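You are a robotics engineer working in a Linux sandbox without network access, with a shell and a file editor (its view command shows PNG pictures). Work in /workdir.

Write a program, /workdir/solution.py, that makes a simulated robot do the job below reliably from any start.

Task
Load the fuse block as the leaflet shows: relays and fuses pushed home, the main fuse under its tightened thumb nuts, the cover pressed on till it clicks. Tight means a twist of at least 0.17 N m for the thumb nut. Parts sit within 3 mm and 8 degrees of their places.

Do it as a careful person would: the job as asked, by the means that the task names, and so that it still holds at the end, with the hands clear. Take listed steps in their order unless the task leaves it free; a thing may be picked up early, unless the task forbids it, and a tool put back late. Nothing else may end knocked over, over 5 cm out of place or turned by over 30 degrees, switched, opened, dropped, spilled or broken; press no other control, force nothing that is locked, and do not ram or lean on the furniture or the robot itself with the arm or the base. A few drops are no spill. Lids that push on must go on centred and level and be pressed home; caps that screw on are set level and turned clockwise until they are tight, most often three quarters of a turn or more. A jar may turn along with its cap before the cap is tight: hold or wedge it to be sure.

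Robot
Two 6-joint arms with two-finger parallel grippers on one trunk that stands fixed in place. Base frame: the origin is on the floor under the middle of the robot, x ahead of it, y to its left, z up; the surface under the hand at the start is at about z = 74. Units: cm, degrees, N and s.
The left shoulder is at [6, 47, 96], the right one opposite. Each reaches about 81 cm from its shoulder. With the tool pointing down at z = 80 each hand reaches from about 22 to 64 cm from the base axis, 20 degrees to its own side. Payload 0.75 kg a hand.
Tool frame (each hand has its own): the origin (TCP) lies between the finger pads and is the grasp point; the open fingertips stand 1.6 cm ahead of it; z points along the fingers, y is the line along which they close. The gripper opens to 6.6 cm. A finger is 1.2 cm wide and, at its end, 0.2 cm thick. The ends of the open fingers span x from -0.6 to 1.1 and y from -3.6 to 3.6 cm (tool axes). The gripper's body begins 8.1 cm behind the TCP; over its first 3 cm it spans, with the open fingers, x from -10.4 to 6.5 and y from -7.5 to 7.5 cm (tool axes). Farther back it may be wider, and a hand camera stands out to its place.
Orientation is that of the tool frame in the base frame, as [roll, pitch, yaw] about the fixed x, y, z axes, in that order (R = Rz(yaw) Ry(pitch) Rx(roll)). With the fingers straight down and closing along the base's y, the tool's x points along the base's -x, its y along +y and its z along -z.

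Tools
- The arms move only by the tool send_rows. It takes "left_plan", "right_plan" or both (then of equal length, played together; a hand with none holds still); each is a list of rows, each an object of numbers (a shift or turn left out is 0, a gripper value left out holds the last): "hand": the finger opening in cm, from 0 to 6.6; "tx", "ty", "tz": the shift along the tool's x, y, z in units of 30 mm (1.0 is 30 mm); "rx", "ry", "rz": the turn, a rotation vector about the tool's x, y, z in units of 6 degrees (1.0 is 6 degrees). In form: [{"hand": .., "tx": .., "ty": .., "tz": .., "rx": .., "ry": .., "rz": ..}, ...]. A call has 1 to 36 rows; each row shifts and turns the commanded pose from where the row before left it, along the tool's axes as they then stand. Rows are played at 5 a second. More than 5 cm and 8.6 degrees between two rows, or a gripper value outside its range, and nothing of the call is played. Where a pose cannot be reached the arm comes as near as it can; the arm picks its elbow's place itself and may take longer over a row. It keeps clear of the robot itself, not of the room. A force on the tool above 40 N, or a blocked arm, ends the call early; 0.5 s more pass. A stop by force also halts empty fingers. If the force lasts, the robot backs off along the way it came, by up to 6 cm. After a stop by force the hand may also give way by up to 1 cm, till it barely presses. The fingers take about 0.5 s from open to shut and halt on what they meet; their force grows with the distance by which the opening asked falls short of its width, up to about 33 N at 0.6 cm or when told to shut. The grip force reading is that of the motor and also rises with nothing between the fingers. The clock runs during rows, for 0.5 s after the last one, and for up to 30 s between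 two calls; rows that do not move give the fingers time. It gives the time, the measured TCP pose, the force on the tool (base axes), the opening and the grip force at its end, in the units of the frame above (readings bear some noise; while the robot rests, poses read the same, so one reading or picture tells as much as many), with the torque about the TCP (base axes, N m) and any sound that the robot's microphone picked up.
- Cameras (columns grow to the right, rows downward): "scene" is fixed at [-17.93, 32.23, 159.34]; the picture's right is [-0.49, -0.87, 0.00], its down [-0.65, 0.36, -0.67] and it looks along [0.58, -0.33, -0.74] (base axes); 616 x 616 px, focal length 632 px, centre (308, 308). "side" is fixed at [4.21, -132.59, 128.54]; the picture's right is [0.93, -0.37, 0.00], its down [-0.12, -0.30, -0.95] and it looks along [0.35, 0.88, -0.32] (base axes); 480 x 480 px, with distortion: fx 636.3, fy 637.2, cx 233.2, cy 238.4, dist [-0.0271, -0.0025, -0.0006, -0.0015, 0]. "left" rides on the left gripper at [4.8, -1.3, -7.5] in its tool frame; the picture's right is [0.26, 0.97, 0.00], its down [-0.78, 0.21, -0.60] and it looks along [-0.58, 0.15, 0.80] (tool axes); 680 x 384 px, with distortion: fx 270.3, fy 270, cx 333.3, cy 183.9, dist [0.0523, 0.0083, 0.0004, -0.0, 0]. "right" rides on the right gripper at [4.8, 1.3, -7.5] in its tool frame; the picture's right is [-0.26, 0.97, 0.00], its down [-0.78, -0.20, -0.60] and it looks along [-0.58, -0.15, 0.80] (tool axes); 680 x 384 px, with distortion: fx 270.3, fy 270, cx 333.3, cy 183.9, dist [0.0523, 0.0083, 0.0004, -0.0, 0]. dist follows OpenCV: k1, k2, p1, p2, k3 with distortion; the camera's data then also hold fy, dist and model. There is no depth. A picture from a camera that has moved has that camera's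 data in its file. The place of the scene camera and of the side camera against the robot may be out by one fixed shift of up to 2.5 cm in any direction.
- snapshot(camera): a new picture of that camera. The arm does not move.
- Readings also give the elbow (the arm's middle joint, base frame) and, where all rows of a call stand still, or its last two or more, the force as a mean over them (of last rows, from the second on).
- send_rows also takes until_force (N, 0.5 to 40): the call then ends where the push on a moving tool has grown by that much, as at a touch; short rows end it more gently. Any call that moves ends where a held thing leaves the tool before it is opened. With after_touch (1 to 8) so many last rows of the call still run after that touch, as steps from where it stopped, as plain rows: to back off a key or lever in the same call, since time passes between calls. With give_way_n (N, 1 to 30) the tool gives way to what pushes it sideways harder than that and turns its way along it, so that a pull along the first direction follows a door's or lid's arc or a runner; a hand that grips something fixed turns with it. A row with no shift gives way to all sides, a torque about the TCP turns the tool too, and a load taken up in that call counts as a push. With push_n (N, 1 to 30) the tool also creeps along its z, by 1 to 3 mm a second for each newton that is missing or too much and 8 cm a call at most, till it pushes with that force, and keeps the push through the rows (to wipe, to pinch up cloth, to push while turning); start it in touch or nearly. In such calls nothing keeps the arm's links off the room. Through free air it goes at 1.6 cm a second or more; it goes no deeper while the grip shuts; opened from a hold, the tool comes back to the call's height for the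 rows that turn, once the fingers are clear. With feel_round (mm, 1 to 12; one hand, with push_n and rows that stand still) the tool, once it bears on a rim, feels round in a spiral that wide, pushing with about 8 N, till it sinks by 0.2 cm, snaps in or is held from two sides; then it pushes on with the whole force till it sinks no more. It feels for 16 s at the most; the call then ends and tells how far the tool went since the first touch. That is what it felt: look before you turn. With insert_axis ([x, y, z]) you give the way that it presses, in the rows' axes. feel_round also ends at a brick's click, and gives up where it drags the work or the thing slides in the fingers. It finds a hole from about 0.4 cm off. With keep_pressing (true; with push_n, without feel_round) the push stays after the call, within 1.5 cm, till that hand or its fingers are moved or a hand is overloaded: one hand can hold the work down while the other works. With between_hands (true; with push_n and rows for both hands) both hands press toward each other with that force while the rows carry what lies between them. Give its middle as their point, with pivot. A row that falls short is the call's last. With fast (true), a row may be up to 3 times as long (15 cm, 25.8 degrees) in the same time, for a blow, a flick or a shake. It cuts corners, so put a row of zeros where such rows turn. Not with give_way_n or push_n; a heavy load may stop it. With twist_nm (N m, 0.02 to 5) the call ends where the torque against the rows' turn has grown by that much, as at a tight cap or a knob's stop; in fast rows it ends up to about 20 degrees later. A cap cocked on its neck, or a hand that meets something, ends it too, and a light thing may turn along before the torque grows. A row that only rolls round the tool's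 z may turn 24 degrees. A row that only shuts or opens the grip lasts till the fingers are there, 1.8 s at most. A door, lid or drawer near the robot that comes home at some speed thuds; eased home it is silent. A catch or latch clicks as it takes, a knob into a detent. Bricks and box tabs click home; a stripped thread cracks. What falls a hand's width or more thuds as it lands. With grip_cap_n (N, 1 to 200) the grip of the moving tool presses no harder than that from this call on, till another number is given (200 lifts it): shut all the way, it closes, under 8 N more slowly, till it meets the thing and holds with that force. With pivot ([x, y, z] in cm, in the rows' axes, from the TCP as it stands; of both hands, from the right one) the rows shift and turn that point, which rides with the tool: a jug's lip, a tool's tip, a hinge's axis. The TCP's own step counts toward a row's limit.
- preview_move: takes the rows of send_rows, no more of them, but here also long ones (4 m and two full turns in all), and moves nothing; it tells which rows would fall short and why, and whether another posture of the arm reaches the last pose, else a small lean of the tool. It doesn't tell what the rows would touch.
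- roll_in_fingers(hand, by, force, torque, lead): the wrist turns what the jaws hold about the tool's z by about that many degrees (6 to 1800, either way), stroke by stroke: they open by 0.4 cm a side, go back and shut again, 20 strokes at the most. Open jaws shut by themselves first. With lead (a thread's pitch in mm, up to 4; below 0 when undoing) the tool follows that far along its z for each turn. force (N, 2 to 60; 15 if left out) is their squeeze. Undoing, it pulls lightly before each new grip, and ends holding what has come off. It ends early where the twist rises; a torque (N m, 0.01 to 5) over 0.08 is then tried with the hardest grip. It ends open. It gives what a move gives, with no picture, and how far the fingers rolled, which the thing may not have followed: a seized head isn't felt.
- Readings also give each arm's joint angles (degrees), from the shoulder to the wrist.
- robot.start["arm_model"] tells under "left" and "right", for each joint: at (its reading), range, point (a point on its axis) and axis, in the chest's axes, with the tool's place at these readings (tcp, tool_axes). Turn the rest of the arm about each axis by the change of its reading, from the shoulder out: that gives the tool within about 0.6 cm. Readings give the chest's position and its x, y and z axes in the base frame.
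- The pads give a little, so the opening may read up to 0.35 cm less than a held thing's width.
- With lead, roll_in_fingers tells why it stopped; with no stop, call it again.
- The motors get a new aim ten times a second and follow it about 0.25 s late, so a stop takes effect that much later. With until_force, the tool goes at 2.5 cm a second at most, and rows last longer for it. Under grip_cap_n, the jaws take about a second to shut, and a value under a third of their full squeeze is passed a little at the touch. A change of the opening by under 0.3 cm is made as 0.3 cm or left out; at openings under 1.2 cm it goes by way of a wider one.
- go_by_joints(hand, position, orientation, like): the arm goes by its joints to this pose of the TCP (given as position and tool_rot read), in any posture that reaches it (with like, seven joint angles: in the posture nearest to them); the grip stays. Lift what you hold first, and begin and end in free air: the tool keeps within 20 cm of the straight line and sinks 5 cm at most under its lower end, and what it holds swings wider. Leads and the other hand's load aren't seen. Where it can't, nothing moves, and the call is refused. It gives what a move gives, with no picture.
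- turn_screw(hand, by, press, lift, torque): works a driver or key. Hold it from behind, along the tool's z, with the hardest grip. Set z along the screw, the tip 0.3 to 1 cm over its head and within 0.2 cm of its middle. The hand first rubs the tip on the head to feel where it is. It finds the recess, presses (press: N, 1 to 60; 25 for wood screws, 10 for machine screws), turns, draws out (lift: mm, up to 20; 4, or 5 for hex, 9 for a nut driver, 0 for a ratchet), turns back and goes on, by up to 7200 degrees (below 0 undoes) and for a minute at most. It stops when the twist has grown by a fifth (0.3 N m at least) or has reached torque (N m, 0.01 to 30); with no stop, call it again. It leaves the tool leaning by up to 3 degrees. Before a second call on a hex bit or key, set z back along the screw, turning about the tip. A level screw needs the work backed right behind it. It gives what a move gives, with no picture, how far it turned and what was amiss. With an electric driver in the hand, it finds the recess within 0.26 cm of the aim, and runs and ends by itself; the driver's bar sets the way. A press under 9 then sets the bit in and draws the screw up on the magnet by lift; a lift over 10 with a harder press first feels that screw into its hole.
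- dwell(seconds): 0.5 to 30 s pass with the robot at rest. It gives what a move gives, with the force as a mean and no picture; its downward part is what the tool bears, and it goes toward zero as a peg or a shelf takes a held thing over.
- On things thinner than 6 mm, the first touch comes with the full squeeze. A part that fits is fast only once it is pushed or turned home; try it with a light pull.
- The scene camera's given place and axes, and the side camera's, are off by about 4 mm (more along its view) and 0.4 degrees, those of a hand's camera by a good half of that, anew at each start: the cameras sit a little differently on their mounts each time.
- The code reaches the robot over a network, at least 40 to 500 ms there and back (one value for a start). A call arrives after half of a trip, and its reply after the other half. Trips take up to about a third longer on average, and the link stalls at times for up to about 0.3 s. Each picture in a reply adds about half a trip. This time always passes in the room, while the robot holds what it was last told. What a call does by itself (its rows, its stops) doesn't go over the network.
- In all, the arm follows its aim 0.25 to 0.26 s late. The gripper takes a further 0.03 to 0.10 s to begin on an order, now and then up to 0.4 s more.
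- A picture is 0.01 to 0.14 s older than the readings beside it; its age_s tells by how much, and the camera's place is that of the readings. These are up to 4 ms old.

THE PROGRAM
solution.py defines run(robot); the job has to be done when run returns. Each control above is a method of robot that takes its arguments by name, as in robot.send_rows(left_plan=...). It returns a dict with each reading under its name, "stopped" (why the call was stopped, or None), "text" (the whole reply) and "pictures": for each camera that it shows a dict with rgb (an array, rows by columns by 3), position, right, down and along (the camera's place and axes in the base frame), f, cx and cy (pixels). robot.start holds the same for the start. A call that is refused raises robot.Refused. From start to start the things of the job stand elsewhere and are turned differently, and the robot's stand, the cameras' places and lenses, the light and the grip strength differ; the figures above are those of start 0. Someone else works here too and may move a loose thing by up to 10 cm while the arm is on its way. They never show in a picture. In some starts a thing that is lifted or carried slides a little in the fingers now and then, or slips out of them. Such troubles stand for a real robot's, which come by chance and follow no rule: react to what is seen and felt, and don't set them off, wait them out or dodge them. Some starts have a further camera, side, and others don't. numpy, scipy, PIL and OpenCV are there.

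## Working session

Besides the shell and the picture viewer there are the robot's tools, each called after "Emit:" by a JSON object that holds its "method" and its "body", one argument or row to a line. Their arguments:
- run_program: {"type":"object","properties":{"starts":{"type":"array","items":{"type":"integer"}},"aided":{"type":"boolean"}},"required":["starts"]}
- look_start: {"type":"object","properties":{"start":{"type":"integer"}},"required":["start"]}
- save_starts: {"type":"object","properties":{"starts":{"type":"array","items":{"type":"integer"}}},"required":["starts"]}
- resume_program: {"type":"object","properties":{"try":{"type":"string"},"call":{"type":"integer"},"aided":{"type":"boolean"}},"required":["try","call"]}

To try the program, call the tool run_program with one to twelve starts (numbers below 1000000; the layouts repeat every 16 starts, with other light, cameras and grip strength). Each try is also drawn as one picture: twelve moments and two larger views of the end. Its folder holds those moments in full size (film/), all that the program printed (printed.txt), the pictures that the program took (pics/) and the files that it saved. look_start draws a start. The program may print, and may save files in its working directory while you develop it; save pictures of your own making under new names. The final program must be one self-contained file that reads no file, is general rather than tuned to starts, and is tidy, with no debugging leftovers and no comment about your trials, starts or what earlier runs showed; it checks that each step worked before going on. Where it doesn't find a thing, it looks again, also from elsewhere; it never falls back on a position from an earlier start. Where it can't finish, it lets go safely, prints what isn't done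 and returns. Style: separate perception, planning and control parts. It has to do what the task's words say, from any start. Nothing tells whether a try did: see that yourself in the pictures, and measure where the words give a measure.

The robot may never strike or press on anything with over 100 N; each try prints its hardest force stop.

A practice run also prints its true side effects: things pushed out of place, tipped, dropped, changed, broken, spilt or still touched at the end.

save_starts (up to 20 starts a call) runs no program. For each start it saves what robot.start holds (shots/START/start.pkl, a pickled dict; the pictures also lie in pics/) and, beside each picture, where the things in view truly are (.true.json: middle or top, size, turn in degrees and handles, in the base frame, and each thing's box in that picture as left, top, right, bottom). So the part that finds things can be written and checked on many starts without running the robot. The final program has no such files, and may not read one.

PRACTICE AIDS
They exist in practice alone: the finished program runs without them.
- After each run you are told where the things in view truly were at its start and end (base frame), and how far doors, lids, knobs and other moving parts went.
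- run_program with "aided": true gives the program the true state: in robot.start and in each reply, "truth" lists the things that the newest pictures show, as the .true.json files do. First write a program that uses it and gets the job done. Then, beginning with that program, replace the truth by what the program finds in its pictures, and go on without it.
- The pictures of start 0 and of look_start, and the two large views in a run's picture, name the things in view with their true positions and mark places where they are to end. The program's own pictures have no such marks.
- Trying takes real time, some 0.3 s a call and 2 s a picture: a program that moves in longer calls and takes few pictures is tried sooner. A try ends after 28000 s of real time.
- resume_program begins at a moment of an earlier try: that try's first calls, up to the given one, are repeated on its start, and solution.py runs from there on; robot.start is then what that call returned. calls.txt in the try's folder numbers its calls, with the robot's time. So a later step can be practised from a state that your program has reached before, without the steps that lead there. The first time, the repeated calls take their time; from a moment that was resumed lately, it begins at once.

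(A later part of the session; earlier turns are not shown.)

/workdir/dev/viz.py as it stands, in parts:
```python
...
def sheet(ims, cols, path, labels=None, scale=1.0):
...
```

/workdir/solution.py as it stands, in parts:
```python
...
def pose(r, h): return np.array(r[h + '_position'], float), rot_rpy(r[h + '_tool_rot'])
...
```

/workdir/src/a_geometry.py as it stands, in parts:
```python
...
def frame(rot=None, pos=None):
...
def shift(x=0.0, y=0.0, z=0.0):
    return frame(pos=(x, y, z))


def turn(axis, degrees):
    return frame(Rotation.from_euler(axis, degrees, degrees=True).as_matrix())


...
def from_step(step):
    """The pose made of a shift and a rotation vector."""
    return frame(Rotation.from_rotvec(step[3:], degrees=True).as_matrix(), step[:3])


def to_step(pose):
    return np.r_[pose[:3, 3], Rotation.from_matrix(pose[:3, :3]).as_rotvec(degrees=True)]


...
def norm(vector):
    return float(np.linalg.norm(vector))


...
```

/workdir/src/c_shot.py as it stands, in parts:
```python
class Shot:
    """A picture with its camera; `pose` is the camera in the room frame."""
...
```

```bash
cd /workdir; cat dev/blk.py; cat dev/tops.py; cat dev/base.py; cat dev/kin.py; cat dev/viz.py; cat solution.py
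```

```text
for f in ('a_geometry','b_print','c_shot'): exec(open(f'/workdir/src/{f}.py').read())
def block_drawing():
    d = Drawing((7.8, 10.6), 0.0, 0.04)
    def socket(x, y, half, slots, label, below):
        d.box(x, y, half[0] + 0.022, half[1] + 0.022, 1.0)
        d.box(x, y, half[0] - 0.022, half[1] - 0.022, 0.3)
        for dx, dy, hx, hy in slots:
            d.box(x + dx, y + dy, hx + 0.035, hy + 0.035, 1.0)
            d.box(x + dx, y + dy, hx - 0.04, hy - 0.04, 0.0)
            d.marks.append((x + dx, y + dy, hx + 0.2, hy + 0.2))
        d.marks += d.text(label, x - below, y + 0.015, 1.02)
    L = [(0.81, 0, .138, .412), (0, .84, .412, .138), (0, -.84, .412, .138), (-.83, 0, .412, .138)]
    S = [(0, .7, .412, .138), (0, 0, .412, .138), (.45, -.745, .138, .345), (-.45, -.745, .138, .345)]
    F = [(0, .82, .138, .5), (0, -.82, .138, .5)]
    for k in range(3): socket(5.41, 8.31 - 4.61 * k, (1.5, 1.5), L, f'K{k+1}', 2.045)
    for k in range(4): socket(1.0, 8.6 - 3.4 * k, (.868, 1.25), S, f'K{k+4}', 1.425)
    for x, row in ((-2.8, '30 60 20 40'), (-6.0, '20 50 30 60')):
        for k, t in enumerate(row.split()): socket(x, 8.6 - 3.4 * k, (.54, 1.555), F, t + ' A', 1.097)
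    return d
def bandpass(im, res):
    g = cv2.GaussianBlur(im, (0, 0), 0.08 / res) - cv2.GaussianBlur(im, (0, 0), 0.3 / res)
    return g / np.sqrt(cv2.GaussianBlur(g * g, (0, 0), 0.6 / res) + (0.3 * g.std()) ** 2)
def search(shot, seen, d, reach=4.0, yaws=range(-9, 10, 3), lifts=(0,)):
    res = 0.1
    full = d.picture(0.02)
    mid = np.floor(d.middle * d.res / res).astype(int)
    r, c = np.meshgrid(*[d.middle[i] + (np.arange(2 * mid[i] + 1) - mid[i]) * res / d.res for i in (0, 1)], indexing='ij')
    T = bandpass(cv2.remap(d.picture(0.05), c.astype(np.float32), r.astype(np.float32), cv2.INTER_LINEAR), res)
    pad = int(reach / res); best = (-9, None)
    for yaw in yaws:
      for lift in lifts:
        s = seen @ shift(z=lift) @ turn('z', yaw)
        v, ok = shot.from_above(cv2.GaussianBlur(shot.grey,(0,0),0.6), s, mid + pad, d.height, res)
        sc = cv2.matchTemplate(bandpass(v, res) * ok, T, cv2.TM_CCORR) / (T * T).sum()
        p, at = peak(sc)
        if p > best[0]: best = (p, s @ shift(*((pad - at) * res)))
    return best
def track(shot, seen, d, reaches=(0.5, 0.25, 0.12), slack=np.array([1, 1, 1, 5, 5, 5.])):
    for reach in reaches:
        f = match_marks(shot, seen, d, reach, 0.6 if reach > 0.2 else 0.72)
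        if len(f) < 4: return None, 0, 0, None
        P, U, S = map(np.array, zip(*f))
        seen, spread, err = solve_pose(shot, seen, P, U, slack)
    return seen, (err < 1).sum(), np.median(err), spread
if __name__ == '__main__':
    import pickle, time
    np.set_printoptions(precision=2,suppress=True,linewidth=200,sign=' ',floatmode='fixed')
    d = block_drawing(); B = shift(47.5, -4, 78); out=[]
    for s in range(0, 9):
        if s == 0: L = pickle.load(open('runs/004_start0/log.pkl', 'rb')); ids = [5, 6, 9, 12, 13, 14, 15, 16, 25]
        else: L = pickle.load(open(f'runs/005_start{s}/log.pkl', 'rb'))['log']; ids = [0, 4, 5, 8, 9, 10]
        for i in ids:
            t=time.time()
            sh = Shot(L[i]['pic']); h = L[i]['cam']
            sc, seen = search(sh, inv(sh.pose) @ B, d)
            if h == 'scene':
                print(s, i, h, round(sc, 2), to_step(sh.pose @ seen)); continue
            seen, n, e, spread = track(sh, seen, d)
            if seen is None: print(s, i, 'lost', sc); continue
            tool = frame(Rotation.from_euler('xyz', L[i]['r'][h + '_tool_rot'], degrees=True).as_matrix(), L[i]['r'][h + '_position'])
            true = B @ inv(seen) @ inv(sh.pose) @ tool
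            print(s, i, h[0], round(sc, 2), n, round(e, 2), 'dp', true[:3, 3] - tool[:3, 3], 'dR', to_step(true @ inv(tool))[3:], 'sd', np.sqrt(np.diag(spread))[[0,2,3,4,5]], round(time.time()-t,2))
            out.append((s,i,sh,seen,n))
    pickle.dump([(s,i,L,seen,n) for s,i,L,seen,n in [(a,b,None,c,n) for a,b,_,c,n in out]],open('/tmp/seen.pkl','wb'))
exec(open('/workdir/dev/blk.py').read().split("if __name__")[0])
import pickle, sys; sys.path.insert(0,'dev')
from viz import sheet
np.set_printoptions(precision=3,suppress=True,linewidth=200,sign=' ')
TR={0:(41.613,29.033,0.52),1:(47.2,31.46,-7.17),2:(49.167,30.76,32.24),3:(34.453,25.473,1.56),4:(49.54,27.22,-9.14),5:(54.307,30.9,-8.3),6:(42.173,27.98,-21.05),7:(54.147,27.18,17.18),8:(35.6,27.74,8.72)}
ROWS=[['W','K','K','b','b'],['50','60','60','n','n'],['20','20','30','30','40']]
TOP={'W':78.3,'K':78.3,'b':78.4,'n':78.4}
def part_drawing(k):
    dark=k in('W','20','40')
    d=Drawing((1.8,1.8),0,0.03,0.8 if dark else 0.3); sh=0. if dark else 1.
    if k in 'WK':
        d.text('12V',0.42,0,0.66,sh); d.text('70A' if k=='W' else '40A',-0.42,0,0.66,sh); d.marks=[(0,0,0.85,0.8)]
    elif k in 'bn':
        d.text('12V 20A' if k=='b' else '12V 30A',0,0,0.5,sh); d.marks=[(0,0,0.35,1.0)]
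    else:
        d.text(k,0,0,0.87,sh); d.marks=[(0,0,0.38,0.62)]
    return d
DR={k:part_drawing(k) for r in ROWS for k in r}
parts=[(k,np.array([x,11-5.5*j,TOP.get(k,77.95)-74])) for x,r in zip((5.465,-0.335,-5.135),ROWS) for j,k in enumerate(r)]
acc={k:[] for k in DR}
for s in range(9):
    if s == 0: L = pickle.load(open('runs/004_start0/log.pkl', 'rb')); ids = [0,1,2,3,4]
    else: L = pickle.load(open(f'runs/005_start{s}/log.pkl', 'rb'))['log']; ids = [3]
    T=shift(*TR[s][:2],74)@turn('z',TR[s][2])
    for i in ids:
        sh=Shot(L[i]['pic']); seen=inv(sh.pose)@T
        for reach,least in((1.5,0.55),(0.6,0.5),(0.3,0.6),(0.2,0.6)):
            F=[(k,p,m) for k,p in parts for m in match_marks(sh,seen@shift(*p),DR[k],reach,least)]
            if len(F)<3: break
            seen,spread,err=solve_pose(sh,seen,np.array([p+m[0] for k,p,m in F]),np.array([m[1] for k,p,m in F]),np.array([1,1,1,5,5,5.]),noise=0.35 if reach<1 else 2)
        if len(F)<3: print(s,i,'lost'); continue
        tool = frame(Rotation.from_euler('xyz', L[i]['r']['left_tool_rot'], degrees=True).as_matrix(), L[i]['r']['left_position'])
        true = T @ inv(seen) @ inv(sh.pose) @ tool
        print(s,i,len(F),np.round(np.median(err),2),np.round(err.max(),2),'dp', true[:3, 3] - tool[:3, 3], 'dR', to_step(true @ inv(tool))[3:],np.round(np.mean([m[2] for k,p,m in F]),2))
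        if len(F)>=5:
          for (k,p,m),e in zip(F,err):
            if e<1.5:
                v,ok=sh.from_above(sh.rgb,seen@shift(*p),np.array([180,180]),0,0.01)
                acc[k].append((v,(10/norm(carry(seen,p)))**4))
ims=[]
for k,a in acc.items():
    im=(sum(v.astype(float)*w for v,w in a)/sum(w for v,w in a)) if a else np.zeros((361,361,3))
    np.save(f'/tmp/top_{k}.npy',im)
    im=im.astype(np.uint8).copy()
    hx,hy=(140,140) if k in 'WK' else (80,115) if k in 'bn' else (45,146)
    for sx in(-1,1):
        for sy in (-1,1): cv2.drawMarker(im,(180+sy*hy,180+sx*hx),(255,0,255),cv2.MARKER_CROSS,14,1)
    ims.append(im)
sheet(ims,5,'/tmp/a.png',[f'{k} {len(a)}' for k,a in acc.items()],0.9)
import numpy as np, cv2, pickle
from scipy.spatial.transform import Rotation as Rot

def rot_rpy(rpy): return Rot.from_euler('xyz', rpy, degrees=True).as_matrix()
def down(yaw=0.0, pitch=0.0, roll=0.0):
    return Rot.from_euler('z', yaw, degrees=True).as_matrix() @ Rot.from_euler('y', pitch, degrees=True).as_matrix() @ Rot.from_euler('x', roll, degrees=True).as_matrix() @ np.diag([-1., 1., -1.])
def pose(r, h): return np.array(r[h + '_position'], float), rot_rpy(r[h + '_tool_rot'])
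def rows_between(p0, R0, p1, R1, step=4.0, turn=8.0, hand=None):
    rv = Rot.from_matrix(R0.T @ R1).as_rotvec()
    n = int(max(1, np.ceil(np.linalg.norm(p1 - p0) / step), np.ceil(np.degrees(np.linalg.norm(rv)) / turn)))
    rows = []
    for i in range(n):
        Ri = R0 @ Rot.from_rotvec(rv * i / n).as_matrix()
        t = Ri.T @ (p1 - p0) / n / 3.0
        w = np.degrees(rv) / n / 6.0
        row = dict(tx=t[0], ty=t[1], tz=t[2], rx=w[0], ry=w[1], rz=w[2])
        row = {k: float(v) for k, v in row.items()}
        if hand is not None: row['hand'] = hand
        rows.append(row)
    return rows
import numpy as np
from scipy.spatial.transform import Rotation as Rot
class Kin:
    def __init__(s, m, chest=(0,0,96.)):
        keep=[i for i,a in enumerate(m['axis']) if np.linalg.norm(a)>0.5]
        s.keep=keep
        s.at=np.array(m['at'])[keep]; s.rng=np.array(m['range'])[keep]
        s.pt=np.array(m['point'])[keep]+chest; s.ax=np.array(m['axis'],float)[keep]
        s.ax/=np.linalg.norm(s.ax,axis=1)[:,None]
        s.tcp=np.array(m['tcp'])+chest; s.R0=Rot.from_matrix(np.array(m['tool_axes']).T).as_matrix()
    def fk(s,q):
        R=np.eye(3); t=np.zeros(3); pts=[]; axs=[]
        for i in range(6):
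            pts.append(R@s.pt[i]+t); axs.append(R@s.ax[i])
            Q=Rot.from_rotvec(s.ax[i]*np.radians(q[i]-s.at[i])).as_matrix()
            t=t+R@(s.pt[i]-Q@s.pt[i]); R=R@Q
        p=R@s.tcp+t
        J=np.array([np.r_[np.cross(a,p-o),a] for a,o in zip(axs,pts)]).T
        return p,R@s.R0,J,pts
    def ik(s,p,R,q=None):
        q=np.array(s.at if q is None else q,float)
        for it in range(80):
            pp,RR,J,_=s.fk(q)
            e=np.r_[p-pp,20*Rot.from_matrix(R@RR.T).as_rotvec()]
            if np.linalg.norm(e)<1e-3: break
            J[3:]*=20
            dq=np.degrees(J.T@np.linalg.solve(J@J.T+0.5*np.eye(6),e))
            dq*=min(1,15/np.abs(dq).max())
            q=np.clip(q+dq,s.rng[:,0],s.rng[:,1])
        return q,np.linalg.norm(e)
import numpy as np, cv2, pickle
def project(pic, P):
    P=np.asarray(P,float)
    R=np.array([pic['right'],pic['down'],pic['along']],float)
    c=(P-np.array(pic['position']))@R.T
    x=c[...,0]/c[...,2]; y=c[...,1]/c[...,2]
    if 'dist' in pic:
        k1,k2,p1,p2,k3=pic['dist']; r2=x*x+y*y; g=1+r2*(k1+r2*(k2+r2*k3))
        x,y=x*g+2*p1*x*y+p2*(r2+2*x*x), y*g+p1*(r2+2*y*y)+2*p2*x*y
    u=pic['f']*x+pic['cx']; v=pic.get('fy',pic['f'])*y+pic['cy']
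    u=np.where(c[...,2]>0,u,-1e4)
    return np.stack([u,v],-1)
def ortho(pic,z,x0,x1,y0,y1,res):
    xs=np.arange(x1,x0,-res); ys=np.arange(y1,y0,-res)
    X,Y=np.meshgrid(xs,ys,indexing='ij')
    uv=project(pic,np.stack([X,Y,np.full_like(X,z)],-1)).astype(np.float32)
    return cv2.remap(pic['rgb'],uv[...,0],uv[...,1],cv2.INTER_CUBIC)
def sheet(ims, cols, path, labels=None, scale=1.0):
    out=[]
    H=max(i.shape[0] for i in ims); W=max(i.shape[1] for i in ims)
    for k,im in enumerate(ims):
        c=np.zeros((H,W,3),np.uint8); c[:im.shape[0],:im.shape[1]]=im[:,:,::-1] if im.ndim==3 else im[...,None]
        if scale!=1: c=cv2.resize(c,None,fx=scale,fy=scale,interpolation=cv2.INTER_CUBIC if scale>1 else cv2.INTER_AREA)
        if labels is not None: cv2.putText(c,str(labels[k]),(5,22),0,0.7,(0,255,255),2)
        out.append(c)
    while len(out)%cols: out.append(np.zeros_like(out[0]))
    cv2.imwrite(path,np.vstack([np.hstack(out[i:i+cols]) for i in range(0,len(out),cols)]))
import numpy as np, cv2, pickle
from scipy.spatial.transform import Rotation as Rot

def rot_rpy(rpy): return Rot.from_euler('xyz', rpy, degrees=True).as_matrix()
def down(yaw=0.0, pitch=0.0, roll=0.0):
    return Rot.from_euler('z', yaw, degrees=True).as_matrix() @ Rot.from_euler('y', pitch, degrees=True).as_matrix() @ Rot.from_euler('x', roll, degrees=True).as_matrix() @ np.diag([-1., 1., -1.])
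def pose(r, h): return np.array(r[h + '_position'], float), rot_rpy(r[h + '_tool_rot'])
def rows_between(p0, R0, p1, R1, step=4.0, turn=8.0, hand=None):
    rv = Rot.from_matrix(R0.T @ R1).as_rotvec()
    n = int(max(1, np.ceil(np.linalg.norm(p1 - p0) / step), np.ceil(np.degrees(np.linalg.norm(rv)) / turn)))
    rows = []
    for i in range(n):
        Ri = R0 @ Rot.from_rotvec(rv * i / n).as_matrix()
        t = Ri.T @ (p1 - p0) / n / 3.0
        w = np.degrees(rv) / n / 6.0
        row = dict(tx=t[0], ty=t[1], tz=t[2], rx=w[0], ry=w[1], rz=w[2])
        row = {k: float(v) for k, v in row.items()}
        if hand is not None: row['hand'] = hand
        rows.append(row)
    return rows
import numpy as np
from scipy.spatial.transform import Rotation as Rot
class Kin:
    def __init__(s, m, chest=(0,0,96.)):
        keep=[i for i,a in enumerate(m['axis']) if np.linalg.norm(a)>0.5]
        s.keep=keep
        s.at=np.array(m['at'])[keep]; s.rng=np.array(m['range'])[keep]
        s.pt=np.array(m['point'])[keep]+chest; s.ax=np.array(m['axis'],float)[keep]
        s.ax/=np.linalg.norm(s.ax,axis=1)[:,None]
        s.tcp=np.array(m['tcp'])+chest; s.R0=Rot.from_matrix(np.array(m['tool_axes']).T).as_matrix()
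    def fk(s,q):
        R=np.eye(3); t=np.zeros(3); pts=[]; axs=[]
        for i in range(6):
            pts.append(R@s.pt[i]+t); axs.append(R@s.ax[i])
            Q=Rot.from_rotvec(s.ax[i]*np.radians(q[i]-s.at[i])).as_matrix()
            t=t+R@(s.pt[i]-Q@s.pt[i]); R=R@Q
        p=R@s.tcp+t
        J=np.array([np.r_[np.cross(a,p-o),a] for a,o in zip(axs,pts)]).T
        return p,R@s.R0,J,pts
    def ik(s,p,R,q=None):
        q=np.array(s.at if q is None else q,float)
        for it in range(80):
            pp,RR,J,_=s.fk(q)
            e=np.r_[p-pp,20*Rot.from_matrix(R@RR.T).as_rotvec()]
            if np.linalg.norm(e)<1e-3: break
            J[3:]*=20
            dq=np.degrees(J.T@np.linalg.solve(J@J.T+0.5*np.eye(6),e))
            dq*=min(1,15/np.abs(dq).max())
            q=np.clip(q+dq,s.rng[:,0],s.rng[:,1])
        return q,np.linalg.norm(e)
def run(robot):
    log = []
    st = {'r': robot.start}
    cmd = {}
    K={h:Kin(robot.start['arm_model'][h]) for h in ('left','right')}
    def sync(h, p, R):
        st['r'] = robot.go_by_joints(hand=h, position=list(map(float,p)), orientation=list(map(float,Rot.from_matrix(R).as_euler('xyz', degrees=True))))
        cmd[h] = (np.array(p,float), R)
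    def go(h, p, R, wait=1, **k):
        p0, R0 = cmd[h]
        rows = rows_between(p0, R0, np.array(p, float), R, hand=k.get('hand')) + [{}]*wait
        st['r'] = robot.send_rows(**{h + '_plan': rows}); cmd[h] = (np.array(p,float), R)
    def snap(c, tag, **k):
        r = robot.snapshot(camera=c)
        log.append(dict(r={k:v for k,v in st['r'].items() if k!='truth'}, cam=c, pic=r['pictures'][c], tag=tag, cmd=cmd[c], **k))
    sync('right', [28, -42, 102], down(0))
    sync('left', [28, 42, 102], down(0))
    for h,y in (('left',55),('right',-30)):
        go(h, [40, y, 92], down(0,25))
        for g in (6.6, 4.5, 3.0, 1.6, 0.9, 0.0, 6.6):
            go(h, cmd[h][0], cmd[h][1], wait=4, hand=g); snap(h,'finger')
    go('right', [28, -42, 102], down(0))
    go('left', [45, 28, 96], down(90,30))
    go('left', [45, 0, 90], down(90,35))
    go('left', [45, -1, 85], down(90,35))
    k=K['left']; q0,_=k.ik(*cmd['left'],np.array(st['r']['left_joint angles'])[k.keep])
    def goq(q,tag,wait=1):
        p,R,_,_=k.fk(q); go('left',p,R,wait=wait); snap('left',tag,q=q.copy())
    goq(q0,'rest')
    for i in range(3): goq(q0,'rest',wait=5)
    amp=np.array([.6,1.5,1.5,.9,.9,.9])
    for u in list(np.arange(0.125,1.01,.125))+list(np.arange(0.875,-1.01,-.125))+list(np.arange(-.875,1.01,.125)):
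        goq(q0+u*amp*[1,1,1,1,1,1],'ramp')
    for i in range(8): goq(q0+amp*(-1)**(i+1),'flip')
    go('left', [40, 10, 95], down(90,20))
    pickle.dump(log, open('log.pkl', 'wb'))
```

View /workdir/start0/pics/000_scene.png

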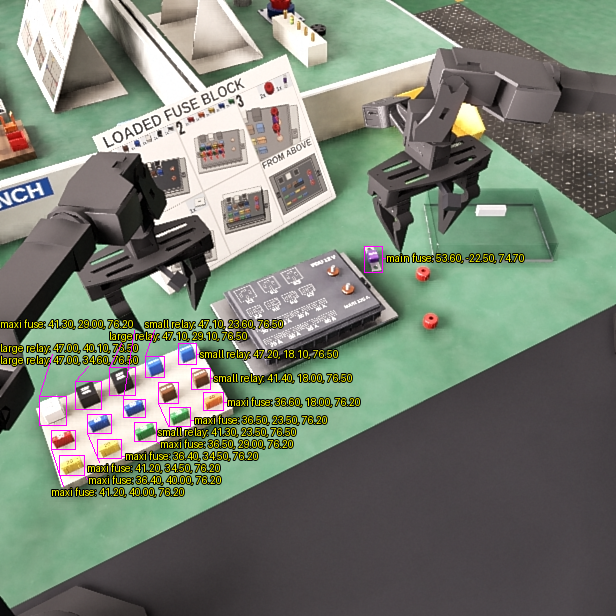

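```bash
cd /workdir; cat > /tmp/v1.py <<'E'
import sys; sys.path.insert(0,'dev')
from viz import *
L=pickle.load(open('runs/006_start0/log.pkl','rb'))
F=[l for l in L if l['tag']=='finger']
sheet([l['pic']['rgb'] for l in F[:6]],2,'/tmp/a.png',[l['r']['left_finger_gap'] for l in F[:6]],1.0)
R=[l for l in L if l['tag']=='rest']
sheet([R[0]['pic']['rgb'],F[8]['pic']['rgb']],1,'/tmp/b.png',None,1.6)
print(F[0]['r'].keys()); print(F[0]['r']['text'])
E
python3 /tmp/v1.py
```

```text
dict_keys(['stopped', 'text', 'clock', 'left_position', 'left_tool_rot', 'left_force', 'left_mean force', 'left_moment', 'left_finger_gap', 'left_grasp_force', 'left_joint angles', 'left_elbow', 'right_position', 'right_tool_rot', 'right_force', 'right_mean force', 'right_moment', 'right_finger_gap', 'right_grasp_force', 'right_joint angles', 'right_elbow', "left joints allow a turn about the tool's z of", 'chest position', 'chest axes', 'pictures'])
clock: 7.6
left_position: [39.51, 54.8, 91.75]
left_tool_rot: [-179.9, -25.8, -179.9]
left_force: [-10.7, -1.7, -1.1]
left_mean force: [-11.54, -2.34, -1.04]
left_moment: [-0.07, -0.33, 0.02]
left_finger_gap: 6.6
left_grasp_force: 0.0
left_joint angles: [-10.6, 19.6, 0.0, 95.1, -4.4, 90.8, -9.6]
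left_elbow: [21.4, 49.9, 122.29]
right_position: [27.93, -41.92, 101.62]
right_tool_rot: [-179.9, -0.9, -179.8]
right_force: [5.9, 1.3, 1.8]
right_mean force: [6.15, 2.06, 2.56]
right_moment: [-0.02, 0.22, -0.01]
right_finger_gap: 6.6
right_grasp_force: 0.1
right_joint angles: [12.9, -24.2, 0.0, 122.2, 0.1, 82.9, 12.7]
right_elbow: [-0.7, -48.49, 125.8]
left joints allow a turn about the tool's z of: [160.0, -180.0]
chest position: [-0.0, 0.01, 96.0]
chest axes: [[1.0, 0.0, 0.0], [0.0, 1.0, 0.0], [0.0, 0.0, 1.0]]
```

View /tmp/a.png

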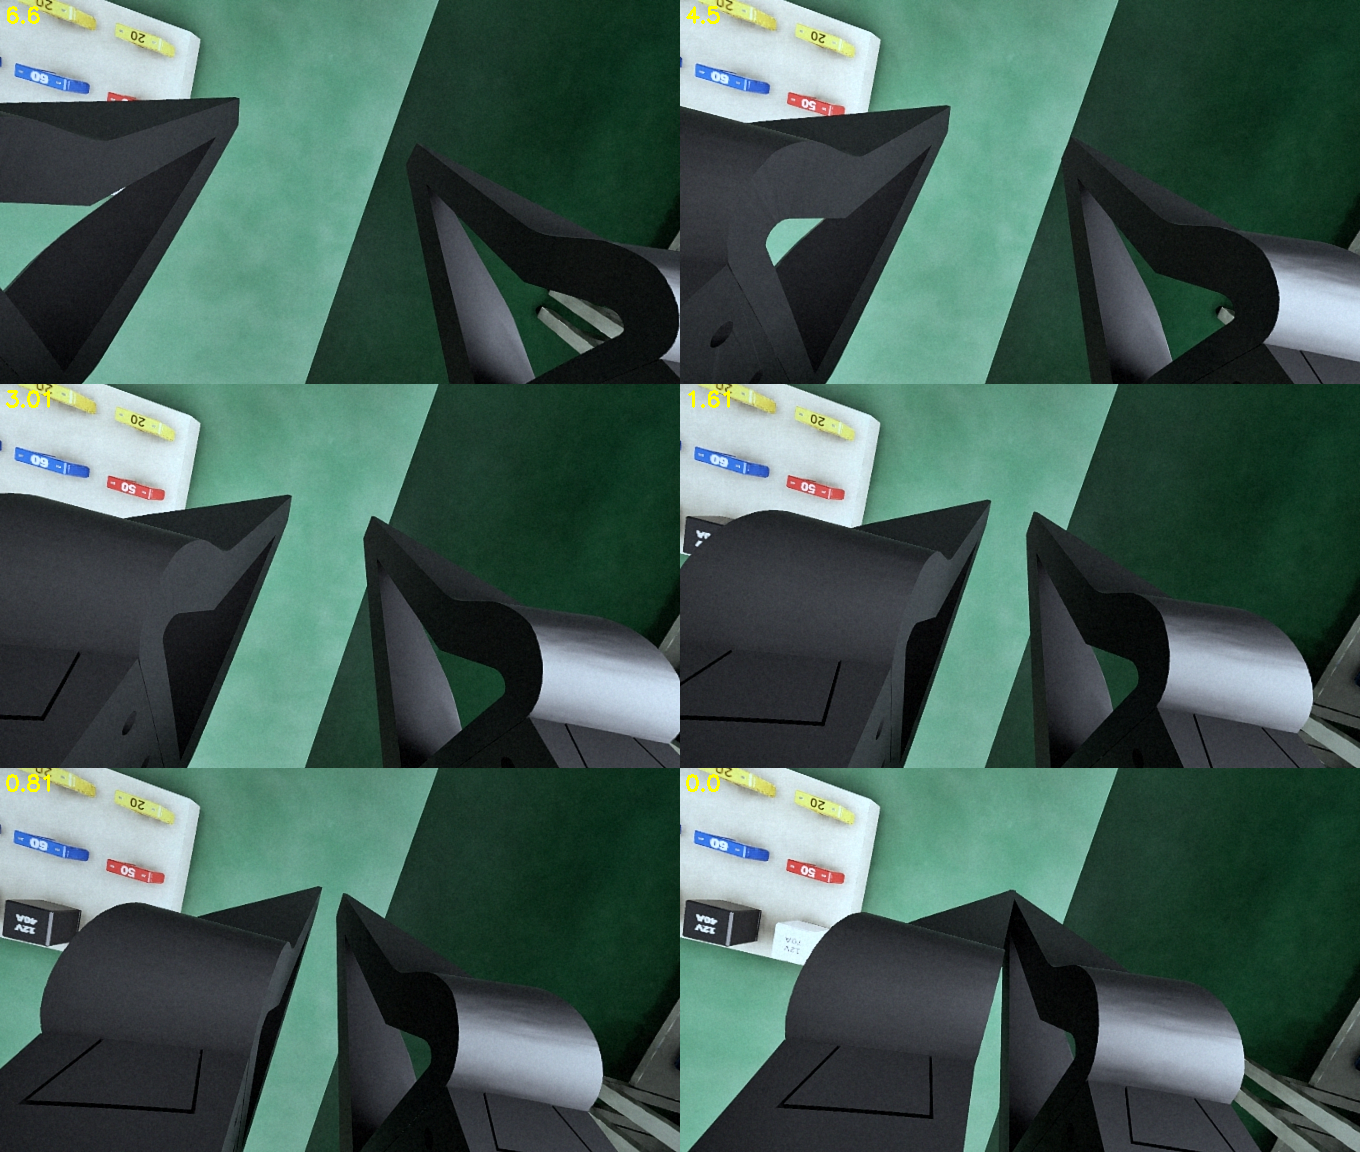

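View /tmp/b.png

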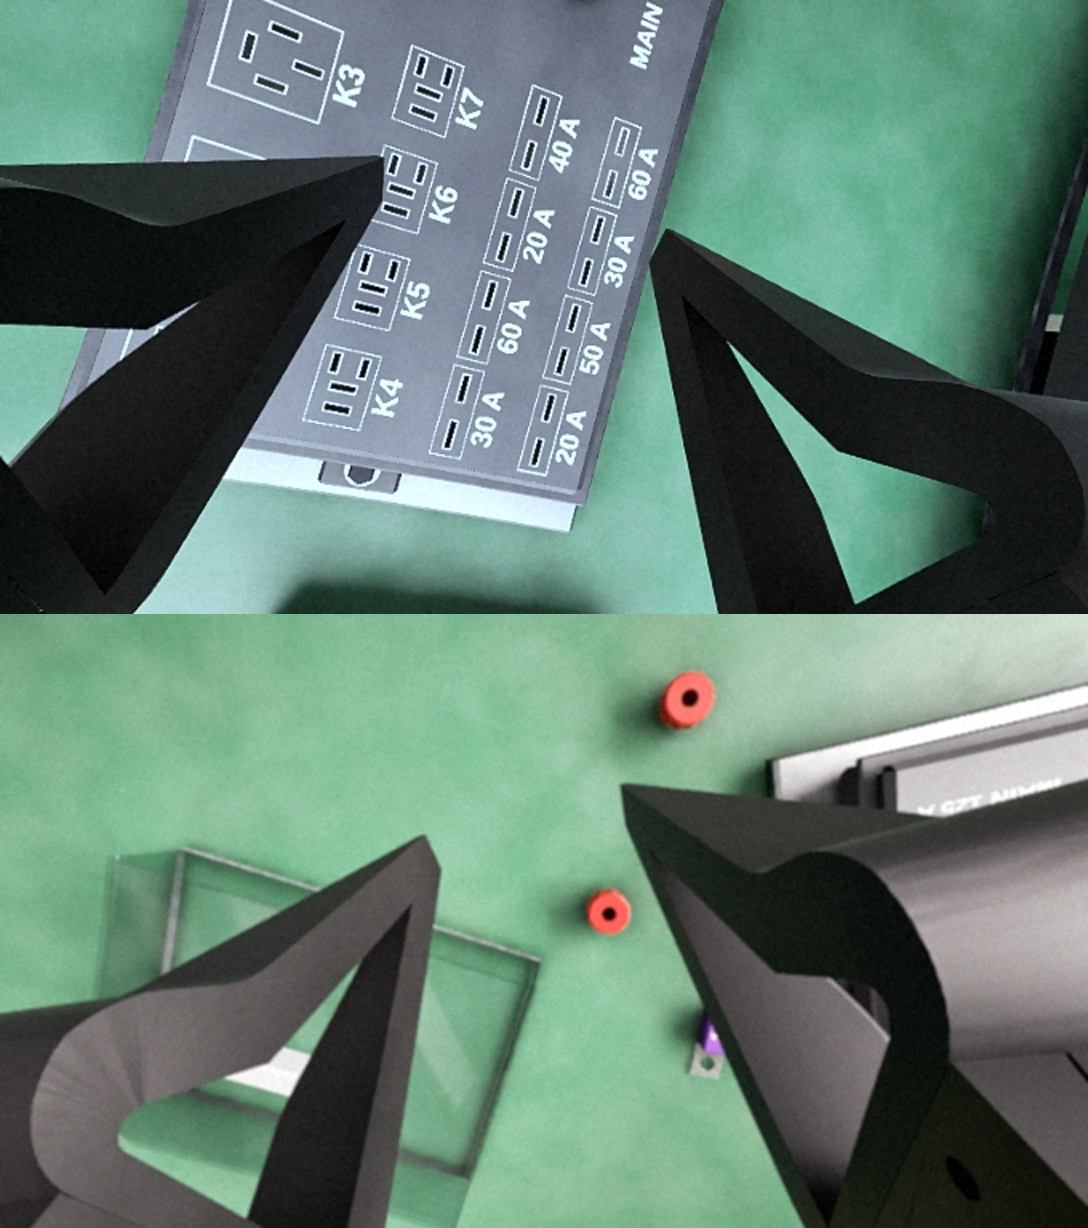

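```bash
cd /workdir; ls shots/0 shots/0/pics; python3 -c "
import json
j=json.load(open('shots/0/pics/000_scene.true.json'))
print(type(j)); 
t=j if isinstance(j,list) else j
print(json.dumps(t)[:1500])
"; cat shots/0/pics/000_left.json; ls runs/006_start0; head -20 runs/006_start0/calls.txt | cut -c1-200; cat runs/006_start0/printed.txt | head; python3 - <<'E'
import pickle
s=pickle.load(open('/workdir/shots/0/start.pkl','rb'))
print(s.keys()); print(s['arm_model']['left'])
E
```

```text
shots/0:
pics
start.pkl

shots/0/pics:
000_left.json
000_left.png
000_left.true.json
000_right.json
000_right.png
000_right.true.json
000_scene.json
000_scene.png
000_scene.true.json
000_side.json
000_side.png
000_side.true.json
<class 'dict'>
{"time_s": 0.0, "things": [{"name": "main fuse", "centre": [53.6, -22.5, 74.7], "size": [1.9, 7.0, 1.4], "yaw": -109.0, "tilt": 0, "foot_top_z": [74.0, 75.4], "box": [364, 246, 382, 272]}, {"name": "large relay", "centre": [47.0, 34.6, 76.5], "size": [2.8, 2.8, 3.6], "yaw": 91.0, "tilt": 0, "foot_top_z": [74.7, 78.3], "box": [75, 381, 101, 409]}, {"name": "large relay", "centre": [47.0, 40.1, 76.5], "size": [2.8, 2.8, 3.6], "yaw": 91.0, "tilt": 0, "foot_top_z": [74.7, 78.3], "box": [39, 396, 66, 425]}, {"name": "large relay", "centre": [47.1, 29.1, 76.5], "size": [2.8, 2.8, 3.6], "yaw": 91.0, "tilt": 0, "foot_top_z": [74.7, 78.3], "box": [109, 367, 135, 395]}, {"name": "small relay", "centre": [47.1, 23.6, 76.5], "size": [2.3, 1.6, 3.7], "yaw": 91.0, "tilt": 0, "foot_top_z": [74.7, 78.4], "box": [145, 356, 164, 377]}, {"name": "small relay", "centre": [41.4, 18.0, 76.5], "size": [2.3, 1.6, 3.7], "yaw": 91.0, "tilt": 0, "foot_top_z": [74.7, 78.4], "box": [191, 368, 210, 389]}, {"name": "small relay", "centre": [41.3, 23.5, 76.5], "size": [2.3, 1.6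, 3.7], "yaw": 91.0, "tilt": 0, "foot_top_z": [74.7, 78.4], "box": [158, 382, 178, 403]}, {"name": "small relay", "centre": [47.2, 18.1, 76.5], "size": [2.3, 1.6, 3.7], "yaw": 91.0, "tilt": 0, "foot_top_z": [74.7, 78.4], "box": [178, 343, 196, 364]}, {"name": "maxi fuse", "centre": [36.5, 29.0, 76.2], "size": [2.9, 0.9, 3.4], "yaw": 91.0, "tilt": 0, "foot_top_z": [74.5, 78.0], "box": [134, 422, 156, 441]}, {"name": "maxi fuse", "centr
{"position": [30.66, 20.61, 109.09], "right": [-0.2535, 0.9673, 0.0125], "down": [0.7836, 0.1978, 0.5889], "along": [0.5671, 0.159, -0.8081], "f": 270.3, "cx": 333.3, "cy": 183.9, "fy": 270.0, "dist": [0.0523, 0.0083, 0.0004, -0.0, 0], "model": "radial", "age_s": 0.033}calls.txt
film
film.png
log.pkl
pics
printed.txt
solution.py
1 2.0 s go_by_joints
2 3.6 s go_by_joints
3 5.8 s send_rows
4 7.6 s send_rows
5 7.9 s snapshot
6 10.1 s send_rows
7 10.3 s snapshot
8 12.5 s send_rows
9 12.8 s snapshot
10 15.0 s send_rows
11 15.3 s snapshot
12 17.4 s send_rows
13 17.7 s snapshot
14 19.9 s send_rows
15 20.1 s snapshot
16 22.5 s send_rows
17 22.8 s snapshot
18 24.9 s send_rows
19 26.8 s send_rows
20 27.1 s snapshot
dict_keys(['stopped', 'text', 'clock', 'left_position', 'left_tool_rot', 'left_force', 'left_moment', 'left_finger_gap', 'left_grasp_force', 'left_joint angles', 'left_elbow', 'right_position', 'right_tool_rot', 'right_force', 'right_moment', 'right_finger_gap', 'right_grasp_force', 'right_joint angles', 'right_elbow', 'chest position', 'chest axes', 'pictures', 'arm_model'])
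{'at': [40.33, 6.32, 0.0, 90.62, 0.08, 84.02, 40.18], 'range': [[-175.0, 175.0], [-104.0, 70.0], [0.0, 0.0], [2.0, 178.0], [-175.0, 175.0], [-105.0, 126.0], [-175.0, 175.0]], 'point': [[6.0, 47.0, -4.8], [6.0, 47.0, 0.0], [6.0, 47.0, 0.0], [13.03, 41.03, 29.16], [28.17, 28.18, 26.74], [35.73, 21.76, 25.54], [35.59, 21.86, 15.06]], 'axis': [[0.0, 0.0, -1.0], [0.6472, 0.7623, 0.0], [0.0, 0.0, 0.0], [0.6472, 0.7623, 0.0], [-0.7567, 0.6425, 0.1209], [0.6471, 0.7624, -0.0014], [0.0137, -0.0098, 0.9999]], 'slides': [False, False, False, False, False, False, False], 'tcp': [35.47, 21.95, 5.56], 'tool_axes': [[-0.9999, 0.0017, 0.013], [0.0018, 1.0, 0.0098], [-0.0129, 0.0098, -0.9999]]}
```

```bash
cd /workdir; cat > /tmp/v1.py <<'E'
import sys; sys.path.insert(0,'dev')
from viz import *
L=pickle.load(open('runs/006_start0/log.pkl','rb'))
F=[l for l in L if l['tag']=='finger']
ims=[]
for l in F[:6]:
    im=l['pic']['rgb'][80:200,200:440].astype(np.float32)/255
    im=(255*im**0.55).astype(np.uint8)
    ims.append(im)
sheet(ims,2,'/tmp/a.png',[l['r']['left_finger_gap'] for l in F[:6]],3.0)
E
python3 /tmp/v1.py
```

```text
(no output)
```

View /tmp/a.png

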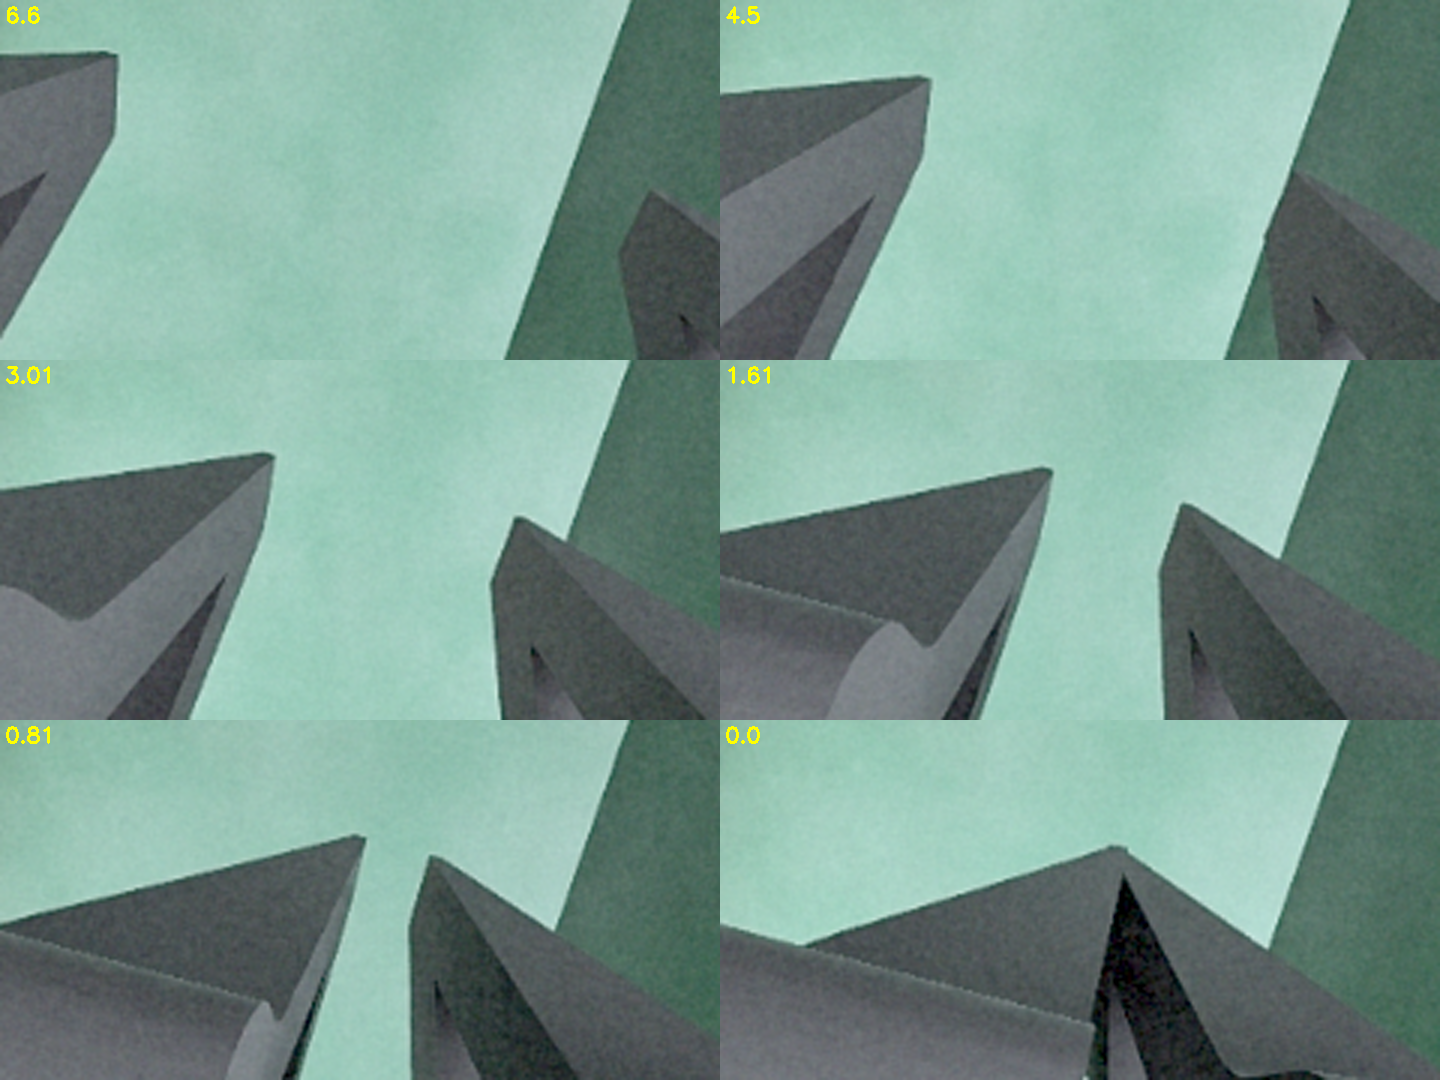

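```bash
cd /workdir; mkdir -p exp; cat > build.py <<'E'
import sys,glob
parts=[open(f).read().strip('\n') for f in sorted(glob.glob('/workdir/src/*.py'))]
parts+= [open(f).read().strip('\n') for f in sys.argv[1:]]
open('/workdir/solution.py','w').write('\n\n\n'.join(parts)+'\n')
E
cat > exp/common.py <<'E'
import pickle
def down(yaw=0.0, lean=0.0):
    return turn('z', yaw) @ turn('y', lean) @ frame(np.diag([-1., 1., -1.]))
LOG=[]
class XArm:
    def __init__(s, robot, side):
        s.robot, s.side = robot, side
        s.take(robot.start); s.aim = s.pose.copy()
    def take(s, r):
        s.r = r; h = s.side
        s.pose = frame(Rotation.from_euler('xyz', r[h+'_tool_rot'], degrees=True).as_matrix(), r[h+'_position'])
        s.force = np.array(r.get(h+'_mean force', r[h+'_force'])); s.gap = r[h+'_finger_gap']
    def log(s, tag, **k):
        LOG.append(dict(tag=tag, side=s.side, pose=s.pose.copy(), aim=s.aim.copy(), r={a:b for a,b in s.r.items() if a not in('pictures',)}, **k))
    def jump(s, goal):
        s.take(s.robot.go_by_joints(hand=s.side, position=goal[:3,3].tolist(), orientation=Rotation.from_matrix(goal[:3,:3]).as_euler('xyz',degrees=True).tolist()))
        s.aim = goal.copy()
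    def rows(s, goal, step=4.0, swing=8.0, start=None):
        start = s.aim if start is None else start
        d = to_step(inv(start) @ goal)
        n = int(max(1, np.ceil(norm(d[:3]) / step), np.ceil(norm(d[3:]) / swing)))
        out = []
        for i in range(n):
            t = Rotation.from_rotvec(d[3:] * i / n, degrees=True).inv().apply(d[:3] / n) / 3
            out.append(dict(zip(('tx','ty','tz','rx','ry','rz'), map(float, np.r_[t, d[3:] / n / 6]))))
        return out
    def send(s, rows, tag='', **k):
        s.take(s.robot.send_rows(**{s.side+'_plan': rows}, **k))
        for r in rows:
            s.aim = s.aim @ from_step(np.array([r.get(a,0)*g for a,g in zip(('tx','ty','tz','rx','ry','rz'),(3,3,3,6,6,6))]))
        s.log(tag, opts=k, rows=rows)
    def go(s, goal, tag='', wait=1, hand=None, step=4.0, **k):
        rows = s.rows(goal, step) + [{} for _ in range(wait)]
        if hand is not None: rows[0]['hand'] = hand
        s.send(rows, tag, **k)
    def snap(s, tag='', cam=None):
        r = s.robot.snapshot(camera=cam or s.side)
        pic = r['pictures'][cam or s.side]
        s.log(tag, pic=pic, truth=r.get('truth'))
        return Shot(pic)
def save():
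    pickle.dump(LOG, open('log.pkl','wb'))
E
cat > exp/e1.py <<'E'
def run(robot):
    L, R = XArm(robot,'left'), XArm(robot,'right')
    R.jump(shift(28,-42,102) @ down()); L.jump(shift(28,42,102) @ down())
    L.go(shift(45,28,96) @ down(90,30)); L.go(shift(45,0,92) @ down(90,33)); L.go(shift(45,0,87) @ down(90,33),'arrive')
    for i in range(4): L.send([{},{}],'still')
    for i in range(10): L.send([{'tz':1e-4*(-1)**i},{}],'tiny')
    for i in range(10): L.send([{'tz':1e-4*(-1)**j} for j in range(10)]+[{}],'tiny10')
    for i in range(10): L.go(shift(y=0.02*(-1)**i) @ L.aim,'0.2mm')
    for i in range(10): L.go(shift(y=0.1*(-1)**i) @ L.aim,'1mm')
    for i in range(10): L.go(shift(y=0.1*(-1)**i) @ L.aim,'1mm-uf', until_force=30)
    for i in range(10): L.go(shift(y=0.1*(-1)**i) @ L.aim,'1mm-gw', give_way_n=30)
    for i in range(12): L.go(shift(z=3*(-1)**i) @ L.aim,'3cm')
    for i in range(12): L.go(shift(z=3*(-1)**i) @ L.aim,'3cm-slow', step=0.15)
    for i in range(6): L.send([{'hand':3+i%2},{}],'hand')
    for i in range(4): L.take(robot.dwell(seconds=5)); L.log('dwell')
    save()
E
python3 build.py exp/common.py exp/e1.py
```

```text
(no output)
```

Emit:
{"method": "run_program", "body": {
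  "starts": [6,0],
  "aided": true
}}

```text
start 6: the program ran to its end; ended at 195 s after 103 calls; force stops 0; side effects: none; picture: runs/007_start6/film.png
truly, at the start (base frame, cm): main fuse middle [31.5, -12.6, 74.7], turned -75.0 degrees; large relay middle [49.3, 31.1, 76.5], turned 69.0 degrees; large relay middle [51.2, 36.3, 76.5], turned 69.0 degrees; large relay middle [47.3, 26.0, 76.5], turned 69.0 degrees; small relay middle [45.3, 20.9, 76.5], turned 69.0 degrees; small relay middle [37.9, 17.8, 76.5], turned 69.0 degrees; small relay middle [39.9, 23.0, 76.5], turned 69.0 degrees; small relay middle [43.3, 15.7, 76.5], turned 69.0 degrees; maxi fuse middle [37.4, 29.8, 76.2], turned 69.0 degrees; maxi fuse middle [43.8, 33.2, 76.2], turned 69.0 degrees; maxi fuse middle [41.3, 40.1, 76.2], turned 69.0 degrees; maxi fuse middle [33.4, 19.6, 76.2], turned 69.0 degrees; maxi fuse middle [39.4, 35.0, 76.2], turned 69.0 degrees; maxi fuse middle [45.8, 38.4, 76.2], turned 69.0 degrees; maxi fuse middle [35.4, 24.7, 76.2], turned 69.0 degrees; maxi fuse middle [41.9, 28.1, 76.2], turned 69.0 degrees
truly, at the end (base frame, cm): main fuse middle [31.5, -12.6, 74.7], turned -75.0 degrees; large relay middle [49.3, 31.1, 76.5], turned 69.0 degrees; large relay middle [51.2, 36.3, 76.5], turned 69.0 degrees; large relay middle [47.3, 26.0, 76.5], turned 69.0 degrees; small relay middle [45.3, 20.9, 76.5], turned 69.0 degrees; small relay middle [37.9, 17.8, 76.5], turned 69.0 degrees; small relay middle [39.9, 23.0, 76.5], turned 69.0 degrees; small relay middle [43.3, 15.7, 76.5], turned 69.0 degrees; maxi fuse middle [37.4, 29.8, 76.2], turned 69.0 degrees; maxi fuse middle [43.8, 33.2, 76.2], turned 69.0 degrees; maxi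 fuse middle [41.3, 40.1, 76.2], turned 69.0 degrees; maxi fuse middle [33.4, 19.6, 76.2], turned 69.0 degrees; maxi fuse middle [39.4, 35.0, 76.2], turned 69.0 degrees; maxi fuse middle [45.8, 38.4, 76.2], turned 69.0 degrees; maxi fuse middle [35.4, 24.7, 76.2], turned 69.0 degrees; maxi fuse middle [41.9, 28.1, 76.2], turned 69.0 degrees

start 0: the program ran to its end; ended at 215 s after 103 calls; force stops 0; side effects: none; picture: runs/007_start0/film.png
truly, at the start (base frame, cm): main fuse middle [53.6, -22.5, 74.7], turned -109.0 degrees; large relay middle [47.0, 34.6, 76.5], turned 91.0 degrees; large relay middle [47.0, 40.1, 76.5], turned 91.0 degrees; large relay middle [47.1, 29.1, 76.5], turned 91.0 degrees; small relay middle [47.1, 23.6, 76.5], turned 91.0 degrees; small relay middle [41.4, 18.0, 76.5], turned 91.0 degrees; small relay middle [41.3, 23.5, 76.5], turned 91.0 degrees; small relay middle [47.2, 18.1, 76.5], turned 91.0 degrees; maxi fuse middle [36.5, 29.0, 76.2], turned 91.0 degrees; maxi fuse middle [41.2, 34.5, 76.2], turned 91.0 degrees; maxi fuse middle [36.4, 40.0, 76.2], turned 91.0 degrees; maxi fuse middle [36.6, 18.0, 76.2], turned 91.0 degrees; maxi fuse middle [36.4, 34.5, 76.2], turned 91.0 degrees; maxi fuse middle [41.2, 40.0, 76.2], turned 91.0 degrees; maxi fuse middle [36.5, 23.5, 76.2], turned 91.0 degrees; maxi fuse middle [41.3, 29.0, 76.2], turned 91.0 degrees
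truly, at the end (base frame, cm): main fuse middle [53.6, -22.5, 74.7], turned -109.0 degrees; large relay middle [47.0, 34.6, 76.5], turned 91.0 degrees; large relay middle [47.0, 40.1, 76.5], turned 91.0 degrees; large relay middle [47.1, 29.1, 76.5], turned 91.0 degrees; small relay middle [47.1, 23.6, 76.5], turned 91.0 degrees; small relay middle [41.4, 18.0, 76.5], turned 91.0 degrees; small relay middle [41.3, 23.5, 76.5], turned 91.0 degrees; small relay middle [47.2, 18.1, 76.5], turned 91.0 degrees; maxi fuse middle [36.5, 29.0, 76.2], turned 91.0 degrees; maxi fuse middle [41.2, 34.5, 76.2], turned 91.0 degrees; maxi fuse middle [36.4, 40.0, 76.2], turned 91.0 degrees; maxi fuse middle [36.6, 18.0, 76.2], turned 91.0 degrees; maxi fuse middle [36.4, 34.5, 76.2], turned 91.0 degrees; maxi fuse middle [41.2, 40.0, 76.2], turned 91.0 degrees; maxi fuse middle [36.5, 23.5, 76.2], turned 91.0 degrees; maxi fuse middle [41.3, 29.0, 76.2], turned 91.0 degrees
```

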